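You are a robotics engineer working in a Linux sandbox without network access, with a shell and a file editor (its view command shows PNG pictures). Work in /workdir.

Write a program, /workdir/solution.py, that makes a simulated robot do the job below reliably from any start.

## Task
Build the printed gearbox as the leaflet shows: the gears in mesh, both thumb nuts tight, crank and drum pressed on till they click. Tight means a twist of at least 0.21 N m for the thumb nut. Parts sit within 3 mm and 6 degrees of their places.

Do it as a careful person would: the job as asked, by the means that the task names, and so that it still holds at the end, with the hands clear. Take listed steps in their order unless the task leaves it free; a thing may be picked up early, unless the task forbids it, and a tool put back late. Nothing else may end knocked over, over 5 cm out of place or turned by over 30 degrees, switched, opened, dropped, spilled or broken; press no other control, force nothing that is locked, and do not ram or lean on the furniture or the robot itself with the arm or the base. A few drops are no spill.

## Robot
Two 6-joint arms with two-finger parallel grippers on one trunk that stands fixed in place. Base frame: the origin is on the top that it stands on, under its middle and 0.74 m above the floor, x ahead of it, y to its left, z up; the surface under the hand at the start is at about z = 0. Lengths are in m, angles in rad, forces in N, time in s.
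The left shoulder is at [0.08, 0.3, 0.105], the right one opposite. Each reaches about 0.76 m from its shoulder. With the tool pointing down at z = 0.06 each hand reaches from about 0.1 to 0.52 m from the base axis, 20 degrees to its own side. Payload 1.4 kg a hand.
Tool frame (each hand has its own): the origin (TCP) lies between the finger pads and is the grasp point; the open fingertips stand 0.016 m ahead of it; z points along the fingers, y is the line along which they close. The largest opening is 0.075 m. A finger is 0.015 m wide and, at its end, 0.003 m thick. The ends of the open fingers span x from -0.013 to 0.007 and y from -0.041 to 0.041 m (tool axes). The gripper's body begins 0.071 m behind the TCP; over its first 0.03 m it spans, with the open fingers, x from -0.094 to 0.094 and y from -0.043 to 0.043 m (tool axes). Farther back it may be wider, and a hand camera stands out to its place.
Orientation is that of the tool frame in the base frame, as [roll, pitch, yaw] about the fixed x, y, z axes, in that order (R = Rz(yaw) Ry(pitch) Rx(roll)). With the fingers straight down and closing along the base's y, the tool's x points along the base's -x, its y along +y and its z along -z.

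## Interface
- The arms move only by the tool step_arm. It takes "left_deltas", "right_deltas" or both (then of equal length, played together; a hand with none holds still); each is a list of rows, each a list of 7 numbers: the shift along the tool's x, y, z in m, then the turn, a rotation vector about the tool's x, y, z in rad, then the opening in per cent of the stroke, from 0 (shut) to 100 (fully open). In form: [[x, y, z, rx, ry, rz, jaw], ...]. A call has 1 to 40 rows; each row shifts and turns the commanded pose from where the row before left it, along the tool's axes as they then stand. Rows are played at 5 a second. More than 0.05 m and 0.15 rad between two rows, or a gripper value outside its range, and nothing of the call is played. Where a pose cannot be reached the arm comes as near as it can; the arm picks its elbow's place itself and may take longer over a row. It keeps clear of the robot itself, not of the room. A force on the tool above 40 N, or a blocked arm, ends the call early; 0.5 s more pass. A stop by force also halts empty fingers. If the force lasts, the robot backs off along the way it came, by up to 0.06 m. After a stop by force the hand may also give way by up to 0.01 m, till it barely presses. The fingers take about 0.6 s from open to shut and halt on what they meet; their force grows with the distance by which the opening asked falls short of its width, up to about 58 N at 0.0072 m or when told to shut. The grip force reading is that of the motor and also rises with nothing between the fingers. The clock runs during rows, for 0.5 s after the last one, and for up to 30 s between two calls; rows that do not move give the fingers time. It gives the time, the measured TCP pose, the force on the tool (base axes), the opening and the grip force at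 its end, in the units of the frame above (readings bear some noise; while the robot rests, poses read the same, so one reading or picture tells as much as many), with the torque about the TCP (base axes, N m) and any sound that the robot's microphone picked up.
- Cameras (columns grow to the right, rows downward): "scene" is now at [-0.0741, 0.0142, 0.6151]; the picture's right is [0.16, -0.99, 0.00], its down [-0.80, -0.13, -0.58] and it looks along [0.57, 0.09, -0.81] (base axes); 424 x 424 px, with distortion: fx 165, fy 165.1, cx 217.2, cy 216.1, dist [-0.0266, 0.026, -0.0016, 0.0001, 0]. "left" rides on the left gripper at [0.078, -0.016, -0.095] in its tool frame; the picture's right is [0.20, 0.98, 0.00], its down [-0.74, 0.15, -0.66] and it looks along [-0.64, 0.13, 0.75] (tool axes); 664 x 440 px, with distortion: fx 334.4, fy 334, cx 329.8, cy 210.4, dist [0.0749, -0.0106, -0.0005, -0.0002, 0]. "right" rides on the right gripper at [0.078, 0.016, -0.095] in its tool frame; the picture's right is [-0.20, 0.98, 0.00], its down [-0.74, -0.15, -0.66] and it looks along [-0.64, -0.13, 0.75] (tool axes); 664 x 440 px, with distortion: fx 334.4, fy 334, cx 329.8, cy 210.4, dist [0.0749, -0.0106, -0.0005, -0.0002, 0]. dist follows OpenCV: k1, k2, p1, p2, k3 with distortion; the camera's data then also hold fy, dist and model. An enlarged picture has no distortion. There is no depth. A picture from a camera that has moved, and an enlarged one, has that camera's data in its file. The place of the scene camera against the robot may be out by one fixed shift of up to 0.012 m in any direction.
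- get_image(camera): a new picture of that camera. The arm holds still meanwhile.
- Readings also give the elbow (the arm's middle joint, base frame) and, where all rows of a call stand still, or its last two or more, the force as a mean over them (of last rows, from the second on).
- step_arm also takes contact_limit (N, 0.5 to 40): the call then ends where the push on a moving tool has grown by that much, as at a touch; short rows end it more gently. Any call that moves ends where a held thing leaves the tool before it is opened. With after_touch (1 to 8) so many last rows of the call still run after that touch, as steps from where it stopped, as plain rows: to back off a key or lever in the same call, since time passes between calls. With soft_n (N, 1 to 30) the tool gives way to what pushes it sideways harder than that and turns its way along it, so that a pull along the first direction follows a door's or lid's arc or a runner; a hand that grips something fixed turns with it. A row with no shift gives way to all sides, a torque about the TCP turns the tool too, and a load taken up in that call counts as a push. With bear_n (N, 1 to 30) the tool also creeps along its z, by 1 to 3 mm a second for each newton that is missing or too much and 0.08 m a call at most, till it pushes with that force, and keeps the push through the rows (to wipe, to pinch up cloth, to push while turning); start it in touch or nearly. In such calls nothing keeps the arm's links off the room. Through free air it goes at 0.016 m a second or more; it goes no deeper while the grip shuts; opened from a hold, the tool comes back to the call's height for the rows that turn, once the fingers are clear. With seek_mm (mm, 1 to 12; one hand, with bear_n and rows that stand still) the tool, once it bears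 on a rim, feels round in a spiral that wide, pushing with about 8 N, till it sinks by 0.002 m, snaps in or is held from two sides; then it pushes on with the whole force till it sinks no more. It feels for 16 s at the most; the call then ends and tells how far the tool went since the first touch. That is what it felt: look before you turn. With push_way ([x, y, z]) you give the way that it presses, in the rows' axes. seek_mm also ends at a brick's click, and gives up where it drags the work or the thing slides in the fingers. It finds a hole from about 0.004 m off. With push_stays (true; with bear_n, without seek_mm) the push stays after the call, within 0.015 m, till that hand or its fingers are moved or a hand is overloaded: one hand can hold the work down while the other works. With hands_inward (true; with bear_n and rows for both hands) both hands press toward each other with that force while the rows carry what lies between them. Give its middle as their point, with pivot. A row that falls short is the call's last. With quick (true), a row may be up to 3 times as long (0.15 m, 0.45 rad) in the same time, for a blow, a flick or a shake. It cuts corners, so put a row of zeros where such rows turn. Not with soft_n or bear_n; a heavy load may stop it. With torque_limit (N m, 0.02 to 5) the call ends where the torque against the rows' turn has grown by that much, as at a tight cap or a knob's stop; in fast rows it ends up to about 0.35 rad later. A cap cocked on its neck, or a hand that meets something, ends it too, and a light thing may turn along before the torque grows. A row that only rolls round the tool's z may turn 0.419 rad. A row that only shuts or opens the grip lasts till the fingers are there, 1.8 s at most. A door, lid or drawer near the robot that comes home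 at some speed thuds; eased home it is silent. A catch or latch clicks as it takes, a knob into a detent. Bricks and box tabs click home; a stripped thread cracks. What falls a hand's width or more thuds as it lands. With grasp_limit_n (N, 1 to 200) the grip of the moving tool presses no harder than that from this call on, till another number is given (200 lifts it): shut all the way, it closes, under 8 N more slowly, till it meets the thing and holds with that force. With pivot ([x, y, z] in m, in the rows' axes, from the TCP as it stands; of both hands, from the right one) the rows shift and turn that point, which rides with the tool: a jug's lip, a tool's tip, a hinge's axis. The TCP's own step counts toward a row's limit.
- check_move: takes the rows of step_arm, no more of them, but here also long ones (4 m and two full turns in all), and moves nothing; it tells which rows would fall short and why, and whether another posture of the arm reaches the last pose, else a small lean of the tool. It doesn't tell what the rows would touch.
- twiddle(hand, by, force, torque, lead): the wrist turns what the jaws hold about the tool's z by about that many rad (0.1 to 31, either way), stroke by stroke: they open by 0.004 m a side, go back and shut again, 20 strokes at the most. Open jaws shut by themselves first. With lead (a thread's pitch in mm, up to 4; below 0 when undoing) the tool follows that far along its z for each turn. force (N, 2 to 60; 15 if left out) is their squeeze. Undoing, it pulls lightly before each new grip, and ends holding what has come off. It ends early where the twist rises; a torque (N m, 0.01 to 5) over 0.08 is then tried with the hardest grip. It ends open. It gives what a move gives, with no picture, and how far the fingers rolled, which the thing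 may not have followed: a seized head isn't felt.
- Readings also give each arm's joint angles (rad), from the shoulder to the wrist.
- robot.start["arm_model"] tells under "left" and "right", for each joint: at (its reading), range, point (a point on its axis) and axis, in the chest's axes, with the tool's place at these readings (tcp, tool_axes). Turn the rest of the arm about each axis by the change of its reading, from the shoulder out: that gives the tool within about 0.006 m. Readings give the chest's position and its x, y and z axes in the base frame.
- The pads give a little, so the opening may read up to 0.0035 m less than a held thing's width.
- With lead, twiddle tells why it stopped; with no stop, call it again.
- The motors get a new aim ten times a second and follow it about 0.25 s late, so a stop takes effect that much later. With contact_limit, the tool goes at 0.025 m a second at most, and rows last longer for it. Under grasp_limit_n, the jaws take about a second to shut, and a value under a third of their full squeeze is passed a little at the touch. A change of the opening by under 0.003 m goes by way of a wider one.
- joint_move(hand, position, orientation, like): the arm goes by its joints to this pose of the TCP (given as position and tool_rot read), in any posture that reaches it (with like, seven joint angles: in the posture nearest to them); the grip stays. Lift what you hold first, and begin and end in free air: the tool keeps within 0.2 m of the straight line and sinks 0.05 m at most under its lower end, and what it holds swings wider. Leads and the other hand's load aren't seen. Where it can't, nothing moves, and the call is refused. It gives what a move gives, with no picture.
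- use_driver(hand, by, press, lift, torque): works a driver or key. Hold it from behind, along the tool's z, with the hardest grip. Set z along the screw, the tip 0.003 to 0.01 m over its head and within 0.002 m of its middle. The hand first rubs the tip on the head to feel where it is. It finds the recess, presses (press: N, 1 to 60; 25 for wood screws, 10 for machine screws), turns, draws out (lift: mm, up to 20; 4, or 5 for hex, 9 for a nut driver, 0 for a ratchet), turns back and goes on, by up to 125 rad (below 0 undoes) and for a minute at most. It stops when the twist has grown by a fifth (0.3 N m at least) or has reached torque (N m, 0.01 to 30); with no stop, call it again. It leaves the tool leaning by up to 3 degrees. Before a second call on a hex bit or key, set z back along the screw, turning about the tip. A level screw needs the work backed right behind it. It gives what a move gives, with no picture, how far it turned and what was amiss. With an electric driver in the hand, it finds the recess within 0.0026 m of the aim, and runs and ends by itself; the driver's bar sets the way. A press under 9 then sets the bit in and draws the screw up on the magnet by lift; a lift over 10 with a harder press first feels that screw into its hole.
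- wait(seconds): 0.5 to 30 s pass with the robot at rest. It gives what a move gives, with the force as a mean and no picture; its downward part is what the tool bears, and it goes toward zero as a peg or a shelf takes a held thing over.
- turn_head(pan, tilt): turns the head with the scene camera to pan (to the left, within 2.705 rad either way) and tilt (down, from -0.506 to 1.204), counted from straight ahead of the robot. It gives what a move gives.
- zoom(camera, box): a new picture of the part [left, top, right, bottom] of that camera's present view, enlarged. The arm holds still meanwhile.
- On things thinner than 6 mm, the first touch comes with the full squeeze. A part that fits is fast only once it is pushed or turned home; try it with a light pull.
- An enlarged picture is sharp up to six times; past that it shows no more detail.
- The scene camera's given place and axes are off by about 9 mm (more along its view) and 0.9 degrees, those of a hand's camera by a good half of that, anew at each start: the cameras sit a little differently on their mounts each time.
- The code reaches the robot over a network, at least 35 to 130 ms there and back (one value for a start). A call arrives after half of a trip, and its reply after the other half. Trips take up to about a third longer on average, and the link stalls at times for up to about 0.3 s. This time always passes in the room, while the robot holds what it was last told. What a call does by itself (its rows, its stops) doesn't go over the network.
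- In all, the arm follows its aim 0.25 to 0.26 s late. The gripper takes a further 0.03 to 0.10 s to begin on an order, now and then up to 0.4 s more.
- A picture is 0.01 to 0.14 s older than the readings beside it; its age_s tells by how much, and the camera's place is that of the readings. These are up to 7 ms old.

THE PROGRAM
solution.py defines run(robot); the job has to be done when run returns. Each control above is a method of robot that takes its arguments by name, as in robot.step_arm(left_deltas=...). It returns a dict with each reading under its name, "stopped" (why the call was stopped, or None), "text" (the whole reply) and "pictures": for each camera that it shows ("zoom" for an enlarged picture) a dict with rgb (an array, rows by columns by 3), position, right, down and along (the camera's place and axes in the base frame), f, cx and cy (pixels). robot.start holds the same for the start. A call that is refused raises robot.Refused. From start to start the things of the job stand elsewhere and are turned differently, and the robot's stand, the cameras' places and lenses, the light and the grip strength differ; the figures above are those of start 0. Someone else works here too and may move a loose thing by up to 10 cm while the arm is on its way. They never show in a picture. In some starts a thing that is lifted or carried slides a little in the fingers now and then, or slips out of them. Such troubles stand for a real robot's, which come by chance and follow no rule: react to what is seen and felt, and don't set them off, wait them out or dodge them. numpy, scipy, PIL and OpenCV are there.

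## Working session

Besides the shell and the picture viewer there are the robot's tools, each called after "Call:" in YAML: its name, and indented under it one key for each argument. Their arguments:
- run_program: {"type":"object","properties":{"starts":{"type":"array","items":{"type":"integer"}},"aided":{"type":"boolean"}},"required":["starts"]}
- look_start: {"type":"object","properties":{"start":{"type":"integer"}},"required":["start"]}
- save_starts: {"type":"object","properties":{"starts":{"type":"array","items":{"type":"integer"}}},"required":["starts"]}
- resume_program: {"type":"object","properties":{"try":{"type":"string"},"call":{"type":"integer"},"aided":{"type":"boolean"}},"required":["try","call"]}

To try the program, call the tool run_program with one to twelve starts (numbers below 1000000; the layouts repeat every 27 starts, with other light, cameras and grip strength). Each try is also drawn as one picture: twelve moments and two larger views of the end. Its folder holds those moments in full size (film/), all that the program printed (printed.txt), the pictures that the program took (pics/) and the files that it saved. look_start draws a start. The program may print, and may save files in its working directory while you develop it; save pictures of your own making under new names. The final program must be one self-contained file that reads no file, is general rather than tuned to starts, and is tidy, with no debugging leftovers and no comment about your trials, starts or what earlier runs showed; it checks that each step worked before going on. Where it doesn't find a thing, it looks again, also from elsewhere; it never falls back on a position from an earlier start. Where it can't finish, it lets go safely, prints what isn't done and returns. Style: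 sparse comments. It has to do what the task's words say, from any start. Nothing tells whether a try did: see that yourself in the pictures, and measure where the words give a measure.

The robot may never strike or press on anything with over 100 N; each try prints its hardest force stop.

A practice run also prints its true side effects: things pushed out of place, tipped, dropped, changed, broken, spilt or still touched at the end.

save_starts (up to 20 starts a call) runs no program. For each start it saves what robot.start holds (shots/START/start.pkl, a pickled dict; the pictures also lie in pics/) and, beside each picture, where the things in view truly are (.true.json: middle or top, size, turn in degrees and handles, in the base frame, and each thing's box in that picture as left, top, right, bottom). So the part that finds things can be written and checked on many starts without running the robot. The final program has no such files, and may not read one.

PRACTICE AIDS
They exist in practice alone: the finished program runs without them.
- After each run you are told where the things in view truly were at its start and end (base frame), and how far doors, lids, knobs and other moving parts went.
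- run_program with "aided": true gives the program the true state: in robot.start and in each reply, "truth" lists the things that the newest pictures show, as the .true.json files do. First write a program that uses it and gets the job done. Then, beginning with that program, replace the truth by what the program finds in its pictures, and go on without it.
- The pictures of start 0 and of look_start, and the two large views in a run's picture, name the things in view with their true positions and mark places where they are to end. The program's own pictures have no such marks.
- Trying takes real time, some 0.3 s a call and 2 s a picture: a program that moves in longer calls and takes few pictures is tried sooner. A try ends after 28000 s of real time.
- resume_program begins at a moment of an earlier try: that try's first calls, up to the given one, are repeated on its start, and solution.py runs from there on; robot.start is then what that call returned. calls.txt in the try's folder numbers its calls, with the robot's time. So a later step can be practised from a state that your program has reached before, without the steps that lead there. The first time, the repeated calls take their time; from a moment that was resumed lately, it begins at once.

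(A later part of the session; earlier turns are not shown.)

```bash
cd /workdir && ls && wc -l src/*.py
```

```text
build.py
dev
montage.py
pics
runs
shots
solution.py
src
start0
   159 src/a_geom.py
   326 src/b_vision.py
    82 src/c_parts.py
   310 src/d_arm.py
   188 src/e_find.py
   109 src/f_room.py
   218 src/g_motion.py
   294 src/h_stock.py
   201 src/i_job.py
   252 src/j_build.py
  2139 total
```

```bash
cd /workdir && cat src/h_stock.py src/i_job.py
```

```text
# The leaflet's order: the part, its pin or post, and the height of its seat (for a nut, where its thread takes).
Step = namedtuple('Step', 'kind spot height')
STEPS = [Step(*step) for step in (
    ('long spacer', 'D', 12), ('short spacer', 'C', 12), ('input pinion', 'A', 12), ('double gear', 'B', 12),
    ('double gear', 'C', 23), ('short spacer', 'B', 34), ('output gear', 'D', 34), *[('pillar', post, 12) for post in POSTS],
    ('cover', 'posts', 46), ('thumb nut', 'threaded 1', 61), ('thumb nut', 'threaded 2', 61), ('crank', 'A', 58), ('winding drum', 'D', 58))]
TILES = [(300, 130), (60, 130), (540, 130), (300, -190), (300, 450), (60, -190), (60, 450), (540, -190), (540, 450)]


def shade(kind):
    """A rough solid of a part that only hides what lies behind it."""
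    if kind == 'cover':
        return SHAPES[kind].solids
    return [(rod(r + .7, 0, top + .5, x=x, n=14), COLOUR[kind], None) for x, r, top in COLUMNS[kind]]


class Surveyor(Mover):
    """Finds the base and the loose parts."""

    def __init__(self, robot):
        super().__init__(robot)
        self.stale, self.accident, self.barren = False, None, []

    def scan(self):
        views = [self.head.look()] + [self.head.look((*tile, 0), 215) for tile in TILES]
        for arm in self.arms:
            centres, radii = arm.balls(arm.q, 75)
            for view in views:
                view.hide_balls(centres, radii * .9 + 3)
        return views

    def spot_base(self, views):
        for view in views[1:]:
            fit = find_base(view, self.room.allowed)
            if fit:
                self.calibration.set_base(fit.T)
                self.head.learn(view, fit)
                log('base from afar', pz(self.base), truth('base'))  #DEV
                return
        raise Trouble('the base is not to be seen')

    def begin(self):
        for arm in self.arms:
            if self.room:
                self.travel(arm, SALUTE)
            else:
                arm.follow([TUCK, SALUTE])
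        views = self.scan()
        self.room = Room(views)
        self.spot_base(views)
        sights = 0
        for arm, outlook in product(self.arms[::-1], ((175, 0, 0), (125, -50, .9), (115, 50, -.9))):
            with suppress(Trouble):
                self.persist(self.overlook, arm, *outlook, patience=18)
                sights += 1
        if sights < 2:
            raise Trouble('the base is not to be seen from near by')
        for view in views:
            view.camera = self.head.camera
        self.room = Room(views)
        self.take_stock(views[1:])
        self.search()
        self.room.discount(np.array([part.middle for part in self.loose]).reshape(-1, 3))
        self.stale = False

    def survey(self):
        """Looks the whole table over afresh."""
        for arm in self.arms:
            self.travel(arm, SALUTE)
        views = self.scan()
        if self.calibration.cover[-1, -1] > 25:
            self.spot_base(views)
        before, self.loose = self.loose, [part for part in self.loose if not any(view.usable(view.pixel(part.middle)) for view in views)]
        self.accident = self.base[:3, 3] if self.accident is None else self.accident
        self.take_stock(views[1:], before)
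        self.stale = False
        self.search()

    def missing(self):
        kinds = [step.kind for step in STEPS]
        for part in self.built + self.loose + [arm.held for arm in self.arms if arm.held]:
            kinds.remove(part.kind)
        return kinds

    def beside_base(self, points):
        return self.room.allowed(points) & (np.abs(apply(inv(self.base), points)[:, :2]) > (125, 45)).any(1)

    def take_stock(self, views, before=()):
        """Notes the upright parts in the views. After an accident, whatever is new is inspected from near by."""
        known, leads = [(2, part.kind, part.T) for part in self.loose], []
        for quality, kind, T in distinct(known + [s for view in views for s in find_parts(view, sorted(set(self.missing())), self.beside_base)])[len(known):]:
            part = Part(kind, T)
            same = [old for old in before if old.kind == kind and np.hypot(*(old.middle - part.middle)[:2]) < 12]
            if kind in self.missing() and (same or self.accident is None):
                self.loose.append(same[0] if same else part)
                log('  stock', kind, quality, pz(T), truth(kind, middle_of(kind, T))) if not same else 0  #DEV
            else:
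                leads.append((-quality, kind, part.middle))
        if self.accident is not None:
            for kind in sorted(set(self.missing()) - {'cover'}):
                leads += [(unlike, kind, point) for view in views for unlike, point in self.strays(view, kind, view.ground(view.centre, 15))]
            leads.append((0, 'cover', self.accident))
            odds = lambda lead: lead[0] + np.linalg.norm(lead[2] - self.accident) / 200 + self.fruitless(*lead[1:])
            tried = []
            for _, kind, point in sorted(leads, key=odds):
                fresh = all(np.linalg.norm(point - other) > 22 for other in tried + [part.middle for part in self.loose if part.kind == kind])
                if kind in self.missing() and fresh and len(tried) < 4 and self.fruitless(kind, point) < 3:
                    tried.append(point)
                    with suppress(Trouble):
                        self.barren.append((kind, point))
                        self.inspect_cover(point) if kind == 'cover' else self.inspect(kind, point)

    def fruitless(self, kind, point):
        return sum(other == kind and np.linalg.norm(point - place) < 22 for other, place in self.barren)

    def sifted(self, view, kind, without=None):
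        """The view without the robot and the known things that have this part's colour."""
        view, colour, scale = view.fork(), COLOUR[kind], view.scale(self.base[:3, 3])
        for other, T in self.things(without):
            if COLOUR[other] == colour or {COLOUR[other], colour} == {'yellow', 'brass'}:
                view.hide(SHAPES[other].hulls, T, 2.5 * view.scale(T[:3, 3]))
        view.hide([corners for corners, hue in LABELS if hue == colour] + SHAPES['base'].hulls[1:] * (colour in ('white', 'black')), self.base, 1.5 * scale)
        view.hide(BODY_HULLS, np.eye(4), 3)
        for arm in self.arms:
            view.hide_balls(*arm.links())
        return view

    def strays(self, view, kind, point):
        """Spots that nothing known accounts for: how unlike this part each is, and its place."""
        view, found = self.sifted(view, kind), []
        if COLOUR[kind] == 'white':
            # On the grey plates only its edges tell.
            found = outlines(view, kind, apply(self.base, box(np.arange(-112, 113, 28), (-28, 0, 28), [12])))
            plates = np.zeros_like(view.blind)
            for other, T in [('base', self.base)] + self.things():
                view.paint(plates, SHAPES[other].hulls, T, int(COLOUR[other] == 'grey'))
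            view.blind |= cv2.dilate(plates, np.ones((int(4 * view.scale(point)) | 1,) * 2))
        found += patches(view, kind, point)
        return [(unlike, X) for unlike, X in found if unlike < 1.7 and self.room.allowed(X[None])[0] and clearance(BODY, X[None], 0) > -10]

    def vantage(self, arm, point, distances, rays):
        """The cost and the pose of a steep, clear view of a point, from another side than along rays."""
        R = np.concatenate([tool_down(YAWS[:, None], tilt) for tilt in (-.5, -.25, 0, .25, .5)] * len(distances))
        distance, ray = np.repeat(distances, len(R) // len(distances)), R @ arm.eye[:3, :3] @ unit(np.array([0, -.25, 1]))
        poses, blocks = pose(point - ray * distance[:, None] - R @ arm.eye[:3, 3], R), self.obstacles(arm)
        cost = self.costs(arm, shifted(poses, UP * np.array([0, -18])[:, None, None]).swapaxes(0, 1), blocks, 75) + distance / 150 + 3 * (1 + ray[:, 2])
        cost += 2. * (clearance(blocks, point - ray[:, None] * np.arange(25, 80, 10)[:, None], 6) < 0)
        cost += sum(5 * np.exp(-(np.linalg.norm(ray - other, axis=1) / .45) ** 2) for other in rays)
        return cost.min(), arm, poses[cost.argmin()]

    def go_and_see(self, arms, *sight):
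        """Takes one of the arms to a vantage where it has not been yet; gives that arm."""
        cost, arm, T = min((self.vantage(arm, *sight) for arm in arms), key=lambda choice: choice[0])
        if cost == np.inf:
            raise NoWay('the place is out of sight')
        self.shunned.append((arm, T))
        arm.opening = 75
        self.travel(arm, T)
        return arm

    def inspect(self, kind, point):
        """Looks from two sides at what lies near a point, and takes it into stock if it is such a part."""
        log('INSPECT', kind, point, truth(kind, point))  #DEV
        views, rays, arms = [], [], self.arms
        weight, pull = .02 * np.eye(3), .02 * point
        for _ in range(2):
            arms = [arm := self.go_and_see(arms, point, (165, 210, 270), rays)]
            view = arm.look(point, SHAPES[kind].radius + 45)
            found = self.strays(view, kind, point)
            snap('wide_' + kind, self.sifted(view, kind))  #DEV
            log('  patches', [(round(float(u), 1), X - point) for u, X in found])  #DEV
            if not found:
                raise Trouble(f'there is no {kind}')
            rays.append(unit(min(found, key=lambda patch: patch[0] + np.linalg.norm(patch[1] - point) / 20)[1] - view.camera[:3, 3]))
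            across = np.eye(3) - np.outer(rays[-1], rays[-1])
            weight, pull = weight + across, pull + across @ view.camera[:3, 3]
            point = np.linalg.solve(weight, pull)
            views.append(self.sifted(arm.look(point, SHAPES[kind].radius + 20), kind))
        if DEV.get('collect'): keep('inspect', (kind, point, [(v.rgb, v.f, v.centre, v.camera, v.blind, arm.table, v.maps.get('white')) for v in views], [t for t in DEV['truth'] if t['name'] == kind]))  #DEV
        quality, T = any_pose(views, kind, point)
        if quality > .35 and all(np.linalg.norm(middle_of(kind, T) - part.middle) > 15 for part in self.loose):
            self.recover(kind, right_way_up(kind, T, UP))

    def inspect_cover(self, point):
        view = self.go_and_see(self.arms, point, (290, 330), []).look()
        beside = view.fork()
        beside.hide(SHAPES['base'].hulls, self.base, 6)
        if DEV.get('collect'): keep('cover', ('cover', point, [(v.rgb, v.f, v.centre, v.camera, v.blind, self.arms[0].table * 0 + v.table, None) for v in (view, beside)], self.base))  #DEV
        fit = find_cover(view, beside, point, self.base)
        snap('cover', view, fit); log('  COVER', fit.share, fit.support, fit.merit, pz(fit.T), truth('cover', middle_of('cover', fit.T)))  #DEV
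        if fit.share > .5 and fit.support > .2:
            self.recover('cover', fit.T)

    def recover(self, kind, T):
        astray = lean_of(T) > (2 if kind == 'cover' else 7) * DEG or T[2, 3] > 6
        self.loose.append(Part(kind, T if astray else upright(T), astray=astray))
        self.barren.pop()

    def search(self):
        """Looks with the hands' cameras for what is missing, first where the scene camera does not see."""
        cells = self.room.cells(20)
        need = np.where(self.room.seen[self.room.cell(cells)], 1., 8.)
        if self.accident is not None:
            need *= 1 + 20 * np.exp(-np.linalg.norm(cells - self.accident, axis=1) / 80)
        for _ in range(10 if self.accident is None else 6):
            if not self.missing():
                return
            log('search for', self.missing())  #DEV
            choices = []
            for arm in self.arms:
                poses = np.array([pose((*arm.chain.foot, 115) + rot(UP * bearing) @ (radius, 0, 0), tool_down(bearing + yaw, tilt))
                                  for bearing in np.arange(-135, 181, 22.5) * DEG for radius in (130, 200, 280, 350) for yaw in (-1.5, 0, 1.5) for tilt in (0, .3)])
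                poses = poses[self.costs(arm, poses[:, None], self.obstacles(arm), None) < 1.5]
                choices += [(covered @ need, arm, T, covered) for T, covered in zip(poses, self.in_view(arm, poses, cells))]
            _, arm, T, covered = max(choices, key=lambda choice: choice[0])
            need[covered] *= .1
            with suppress(Trouble):
                self.travel(arm, T)
                view = arm.look()
                view.hide_balls(*arm.links())
                snap('search', view)  #DEV
                self.take_stock([view])

    def overlook(self, arm, height, along, roll):
        """Takes the hand to where its camera has the base before it; gives the base's pose as seen from there."""
        offsets = box(np.arange(-240, 241, 40), np.arange(-275, 276, 55), [0])
        places = apply(self.base, offsets[np.argsort(np.linalg.norm(offsets, axis=1))] + (along, 0, height))
        poses = pose(places[:, None], np.concatenate([tool_down(YAWS[:, None], tilt) for tilt in (0, .25, .5)])).reshape(-1, 4, 4)
        poses = poses[arm.margin(arm.chain.solve(poses)) > .12][:1200]
        if not len(poses):
            raise NoWay('the base is out of reach')
        q = arm.chain.solve(poses)
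        cost = np.exp((min(height - 100, 50) - self.leeway(arm, q, self.obstacles(arm))) / 10) * .3 - 2 * self.view_of_base(arm, poses)
        cost += (q[:, 5] - roll) ** 2 + 1.5 * (1 + poses[:, 2, 2]) + np.linalg.norm(poses[:, :3, 3] - apply(self.base, (along, 0, height)), axis=1) / 150
        cost += 4. * ~self.in_view(arm, poses, apply(self.base, [(along, 0, 40)]))[:, 0]
        T = poses[(cost + self.aversion(arm, poses)).argmin()]
        with self.trying(arm, T):
            self.travel(arm, T)
            view = arm.look()
            if height > 150:
                arm.find_fingers(view)
            return self.sight_base(arm, view)

    def sight_base(self, arm, view):
        """The base's pose as this view shows it."""
        shape = Shape(SHAPES['base'].solids + [(apply(part.T, v), *rest) for part in self.built for v, *rest in shade(part.kind)], BASE_LINES)
        for part in self.loose:
            view.hide([v for v, *_ in shade(part.kind)], part.T, 4)
        if arm.held:
            view.hide(SHAPES[arm.held.kind].hulls, arm.T @ arm.held.T, 4)
        self.calibration.loosen_base(.05, .15)
        for attempt in range(2):
            sigma = 1.5 * arm.doubt(self.base, True) + (.3, .3, .3, 1, 1, 1)
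            fit = fit_plate(view, shape, self.base, sigma)
            log('  base', arm.name, 'sigma', sigma, 'share', fit.share, 'support', fit.support, 'n', int(fit.count), 'miss', twist(inv(self.base) @ fit.T) / np.repeat([DEG, 1], 3))  #DEV
            snap('base', view, fit)  #DEV
            if fit.share > .45 and fit.support > .25 and fit.count > 50:
                return arm.learn(view, fit)
            self.calibration.loosen_base(3, 10)
        self.stale = True
        raise Trouble('the base is not where it was')

    def sight_part(self, arm, part):
        """Finds a loose part from close by; tells how far from its known place it was."""
        kind, before = part.kind, part.T
        for guess in [before] + [None] * (not part.astray):
            if guess is None:
                others = [(2, other.kind, other.T) for other in self.loose if other is not part]
                sights = distinct(others + find_parts(arm.look(), [kind], self.beside_base))[len(others):]
                if not sights:
                    break
                guess = sights[0][2]
            view = arm.look(middle_of(kind, guess), SHAPES[kind].radius + 28)
            if kind == 'cover':
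                fit = fit_plate(view, SHAPES[kind], guess, (4, 4, 5, 15, 15, 6) if part.astray else (1.2, 1.2, 5, 15, 15, 3))
                score = fit.support * 1.4
            else:
                view, matcher = (self.sifted(view, kind, part), FALLEN_MATCH[COLOUR[kind]]) if part.astray else (view, match)
                score, T = glimpse(view, kind, spun(guess, middle_of(kind, guess), np.array([-12, 0, 12] if kind in TURNS else [0]) * DEG), 22, matcher)
                fit = locate(view, kind, T, (3, 3, 10, 5, 5, 5) if part.astray else (1.2, 1.2, 10, 5, 5, 2.5), 4, [0])
            snap(kind, view, fit)  #DEV
            log('  sight', kind, 'score', float(score), 'share', fit.share, 'moved', fit.T[:3, 3] - part.T[:3, 3], pz(fit.T), truth(kind, middle_of(kind, fit.T)))  #DEV
            if score > .35 and fit.share > (.4 if score > .7 or part.astray else .55) and (part.astray or lean_of(fit.T) < 10 * DEG):
                place = (before if np.linalg.norm((fit.T - before)[:3, 3]) < 25 else fit.T)[:3, 3]
                part.T = fit.T if part.astray else upright(arm.learn(view, fit, place))
                return np.linalg.norm(part.middle - middle_of(kind, before))
        self.mislay(part, self.loose)
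        raise Trouble(f'the {kind} is not where it was')

    def mislay(self, part, parts):
        parts.remove(part)
        self.stale, self.accident = True, part.middle if parts is self.loose else apply(self.base, part.middle)


WHEELS, PINION_PHASE = ('double gear', 'output gear'), {'input pinion': 0., 'double gear': 9 * DEG}
SNAPPING = ('crank', 'winding drum')
RELAY = 5.
# How a part may be let go over the table: its lean and its height.
RELEASES = [*product((0, 6, 13, 20, 28, 38, 48, 58, 72), [0]), (58, 12), (72, 12), (72, 24), *product((90, 97, 103, 120, 140, 160), [0])]
# after: what it costs to bring the part to its seat in each of the grasps.
Plan = namedtuple('Plan', 'cost arm part hold tilt way after')


def lift_of(step):
    """How far above its seat a part first meets what it goes on."""
    return (68 if step.kind in ('cover', *SNAPPING) else TOPS[step.spot]) - step.height


class Picker(Surveyor):
    """Takes parts from the table."""

    def driver(self):
        return [Part('input pinion', np.eye(4)), *[part for part in self.built if part.kind in PINION_PHASE]][-1]

    def step_of(self, kind):
        return next(step for step in STEPS[len(self.built):] if step.kind == kind)

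    def seat_poses(self, step):
        spins = {'cover': np.array([0, np.pi]), 'crank': np.zeros(1)}.get(step.kind, YAWS)
        if step.kind in WHEELS:
            # A gap of the wheel has to face a tooth of the pinion that drives it.
            spins = (9 + 18 * np.arange(20)) * DEG - (yaw_of(self.driver().T) + PINION_PHASE[self.driver().kind]) / 2
        return self.base @ flat(*SPOTS.get(step.spot, (0, 0)), step.height, spins)

    def pick_costs(self, arm, part, hold, tilt):
        """Ways down to a part, each as the grasp and two poses above it, and their costs."""
        G, righting = rescue_grasps(part, hold, tilt) if part.needs_rescue else (part.T @ grasps(part.kind, tilt), 0)
        top = np.ptp(apply(part.T, SHAPES[part.kind].vertices)[:, 2]) - (1.5 if part.needs_rescue else hold.height)
        ways = np.stack([G @ flat(0, 0, -back) for back in (0, top / 2 + 4, top + 22)], 1)
        costs = self.costs(arm, ways, self.obstacles(arm, part), part.opening(hold))
        if part.needs_rescue:
            balls, body = hand_balls(hold.width + 3, arm.eye[:3, 3]), [block(flat(x, 0), 0, 0, r, z, 0) for x, r, z in COLUMNS[part.kind]]
            costs[clearance(body, apply(inv(part.T) @ ways[:, :2], balls[:, :3]), balls[:, 3]).min(1) < -1] = np.inf
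            lean = np.maximum(np.maximum(righting / DEG - 50, (-62 if part.kind in WHEELS else -38) - righting / DEG), 0)
            costs += np.abs(righting) * 2 + lean / 10 + 8 * np.searchsorted(FALLS[part.kind][:2], lean) + part.holds(tilt).index(hold)
        return ways, costs

    def place_costs(self, arm, grasp, step):
        seats, lift = self.seat_poses(step), lift_of(step) + 11
        ways = np.stack([shifted(seats @ grasp, UP * up) for up in (3.5, lift / 2, lift)], 1)
        cost = self.costs(arm, ways, self.obstacles(arm), HOLDS[step.kind].width + 8) + 2 * (1 - self.view_of_base(arm, ways[:, 2])) ** 2
        tilt = lean_of(-grasp)
        return seats, ways, cost + np.exp((tilt / DEG - 26) / 4) + 2 * RELAY * (tilt > STEEP and step.kind in STEEP_HOLDS)

    def onward(self, arm, step, tilt):
        """What it costs to bring a part to its seat in each grasp, at worst by way of the table."""
        tried = grasps(step.kind, tilt)[:None if step.kind == 'crank' and abs(tilt) < STEEP else 1]
        return np.minimum([self.place_costs(arm, grasp, step)[2].min() for grasp in tried], RELAY) + 5 * tilt ** 2

    def plan(self, parts, step, onward):
        """The easiest pick of one of the parts; onward keeps what has been worked out."""
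        best = Plan(np.inf, *[None] * 6)
        for tilt, arm, part in product(TILTS, self.arms, parts):
            if not part.needs_rescue and 5 * tilt ** 2 < best.cost and (arm, tilt) not in onward:
                onward[arm, tilt] = self.onward(arm, step, tilt)
            after = RELAY if part.needs_rescue else onward.get((arm, tilt), np.inf)
            for hold in part.holds(tilt) * int(np.min(after) < best.cost):
                ways, costs = self.pick_costs(arm, part, hold, tilt)
                costs += after
                if costs.min() < best.cost:
                    best = Plan(costs.min(), arm, part, hold, tilt, ways[costs.argmin()], after)
        return best

    def clearing(self, parts, step, cost):
        """The pick of another loose part, if taking it away makes one of these much easier to get."""
        apart = lambda other: min(clearance(blocks_of(other.kind, other.T), part.middle[None] * (1, 1, 0), 0) for part in parts)
        loose, near = self.loose, sorted((other for other in self.loose if other not in parts and apart(other) < 70), key=apart)
        self.loose = [other for other in loose if other not in near]
        gain = cost - self.plan(parts, step, {}).cost if near else 0
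        self.loose = loose
        plans = (self.plan([other], self.step_of(other.kind), {}) for other in near if gain > 10)
        return next((plan for plan in plans if plan.cost < 16), None)

    def fetch(self, step):
        """Picks up a fallen part of this kind, else the one that is easiest to bring to its seat, or first what
        lies in its way. Gives the arm that holds it."""
        for astray in (True, False):
            parts = [part for part in self.loose if part.kind == step.kind and part.astray == astray]
            plan = self.plan(parts, step, {})
            if parts and plan.cost > 20:
                plan = self.clearing(parts, step, min(plan.cost, 99)) or plan
            if plan.arm:
                log('STEP', *step[:2], plan.arm.name, 'cost', float(plan.cost), 'tilt', plan.tilt / DEG, plan.hold[:3], pz(plan.part.T), 'ASTRAY' * bool(astray), ('CLEARING ' + plan.part.kind) * (plan.part not in parts))  #DEV
                with self.trying(plan.arm, plan.way[0]):
                    self.pick(*plan)
                return plan.arm
        self.stale = True
        raise Trouble(f'no {step.kind} is in reach')

    def pick(self, cost, arm, part, hold, tilt, way, after):
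        kind, blocks, hover = part.kind, self.obstacles(arm, part), arm.chain.solve(way[-1])
        arm.opening = opening = part.opening(hold)
        above = self.rise(arm, hover, blocks)[-1]
        if self.leeway(arm, hover, blocks, opening) < 25 and self.in_view(arm, arm.chain.forward(above), part.middle[None]):
            self.travel(arm, above, way[::-2])
            if self.sight_part(arm, part) > 25:
                raise NoWay(f'the {kind} has been moved')
        self.travel(arm, way[-1], way[:1])
        for look in range(5):
            moved = self.sight_part(arm, part)
            if moved > 25:
                raise NoWay(f'the {kind} has been moved')
            ways, costs = self.pick_costs(arm, part, hold, tilt)
            costs += after + 4 * np.linalg.norm(ways[:, 0, :3, :3] - arm.T[:3, :3], axis=(1, 2)) ** 2
            grasp, near, hover = ways[costs.argmin()]
            if costs.min() > 1.4 * cost + 8:
                raise NoWay(f'the {kind} cannot be taken this way')
            if look and moved < 2.5:
                break
            arm.line(hover @ flat(0, 0, 10), speed=15)
        arm.line(near, grasp, speed=10)
        arm.settle(grasp, PAD)
        log('  grasp miss', apply(inv(grasp), apply(arm.T, PAD)) - PAD)  #DEV
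        arm.grip(0)
        log('  gap', float(arm.gap), 'of', hold.width)  #DEV
        if not hold.width - 5 < arm.gap < hold.width + 3:
            arm.grip(opening)
            arm.line(hover, speed=15)
            raise Trouble(f'the fingers missed the {kind}')
        self.loose.remove(part)
        H = inv(arm.T) @ part.T
        H = shifted(H, (0, -apply(H, (hold.x, 0, hold.height))[1], 0))
        arm.held = Part(kind, right_way_up(kind, H, -UP), astray=part.astray)
        arm.line(shifted(arm.T, UP * 4), shifted(arm.T, UP * 30) if part.astray else hover, speed=15)

    def sight_held(self, arm):
        """Finds how the part lies in the fingers; tells whether it was seen."""
        part = arm.held
        view = arm.look(middle_of(part.kind, arm.T @ part.T), SHAPES[part.kind].radius + 12)
        T = arm.T @ part.T
        if part.kind == 'cover':
            fit = fit_plate(view, SHAPES['cover'], T, (2, 3, 1, 3, 1.5, 2))
        else:
            slides = np.array([(0, 0, 0), (0, 0, 4), (0, 0, -4), (0, 0, 8), (0, 0, -8), (4, 0, 0), (-4, 0, 0)]) @ arm.T[:3, :3].T
            fit = locate(view, part.kind, T, (2, 2, 8, 2, 2, 2), 3, slides)
        snap('held', view, fit)  #DEV
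        log('  held', part.kind, 'share', fit.share, 'n', int(fit.count), 'support', fit.support, 'moved', twist(inv(T) @ fit.T) / np.repeat([DEG, 1], 3), 'lean', lean_of(fit.T) / DEG, truth(part.kind, middle_of(part.kind, fit.T)))  #DEV
        if fit.share > .4:
            part.T = inv(arm.T) @ fit.T
        return fit.share > .4

    def rests(self, arm, step):
        """Ways to leave the held part on the table, the best first: cost, how it will lie, and the tool's poses there and above."""
        kind, grasp, blocks = arm.held.kind, inv(arm.held.T), self.obstacles(arm)
        cells, width = self.room.cells(35), min(SHAPES[kind].radius, 42)
        places = flat(0, 0, 0, YAWS[::2]) + pose(cells[:, None]) - np.eye(4)
        spine = apply(places, box(np.linspace(-1, 1, 5) * (SHAPES[kind].radius - width), [0], [4]))
        room, aside = (clearance(things, spine, width) for things in (blocks, BODY + self.room.walls))
        ease = np.min([((np.linalg.norm(cells[:, :2] - other.chain.foot, axis=1) - 290) / 90) ** 2 + self.onward(other, step, 0).min() for other in self.arms], 0)
        free = (room > 10) & (self.room.space(spine).min(-1) > width + 10)
        ease = np.where(free, ease[:, None] + 4 * np.exp(-np.abs(room) / 20) + 20 * np.exp(-np.abs(aside) / 25), np.inf)
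        best = np.argsort(ease.min(1))[:60]
        places, ease = places[best], ease[best]
        options, askew = [], lean_of(-grasp) / DEG
        pivot = unit(grasp[:3, 1] * (1, 1, 0)) * np.copysign(1, np.cross(UP, grasp[:3, 2]) @ grasp[:3, 1])
        for lean, height in RELEASES:
            fall = np.searchsorted(FALLS[kind][:2], lean)
            risk = lean / 6 + 12 * fall + height / 5
            if (not lean or askew > max(lean, 37)) and not (height and fall) and (len(options) < 8 or risk < options[7][0]):
                released, lying = (resting(kind, rot(pivot * angle * DEG)) for angle in (lean, FALLS[kind][1 + fall] * bool(fall)))
                ways = np.stack([shifted(places @ released @ grasp, UP * lift) for lift in (height, 35)], 2)
                costs = self.costs(arm, ways.reshape(-1, 2, 4, 4), blocks, arm.gap + 10).reshape(ways.shape[:2]) + ease + risk
                options += [(cost.min(), Part(kind, place[cost.argmin()] @ lying, astray=bool(fall)), way[cost.argmin()])
                            for cost, place, way in zip(costs, places, ways) if cost.min() < np.inf]
                options.sort(key=lambda option: option[0])
        return options[:12]

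    def set_down(self, arm):
        """Puts the held part, as nearly upright as may be, on a free patch of the table from where it can be brought to its seat."""
        kind, onward = arm.held.kind, {}
        step = self.step_of(kind)
        options = self.rests(arm, step)
        if not options:
            raise Trouble(f'there is no room for the {kind}')
        cost, part, way = min(options, key=lambda option: option[0] + min(self.plan([option[1]], step, onward).cost, 40))
        planned = way[0] @ arm.held.T
        log('SET DOWN', kind, pz(planned), 'cost', float(cost), 'tool tilt', lean_of(-way[0]) / DEG, 'will lie', pz(part.T))  #DEV
        with self.trying(arm, way[0]):
            self.travel(arm, way[1], way[:1])
            self.sight_held(arm)
            T = way[0] @ arm.held.T
            T = pose(T[:3, 3], rot(np.clip(np.cross(T[:3, 2], planned[:3, 2]), -.15, .15)) @ T[:3, :3])
            goal = shifted(T, UP * (underside(kind, planned) - underside(kind, T))) @ inv(arm.held.T)
            arm.line(shifted(goal, UP * 8), speed=10)
            arm.line(shifted(goal, UP * -3), speed=6, free=False)
        self.loose.append(part)
        if lean_of(planned) > 25 * DEG:
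            self.mislay(part, self.loose)
        arm.grip(arm.gap + 20)
        arm.line(shifted(arm.T, UP * 3) @ flat(0, 0, -35), speed=15, free=False)

    def holder(self):
        return next((arm for arm in self.arms if arm.held), None)
```

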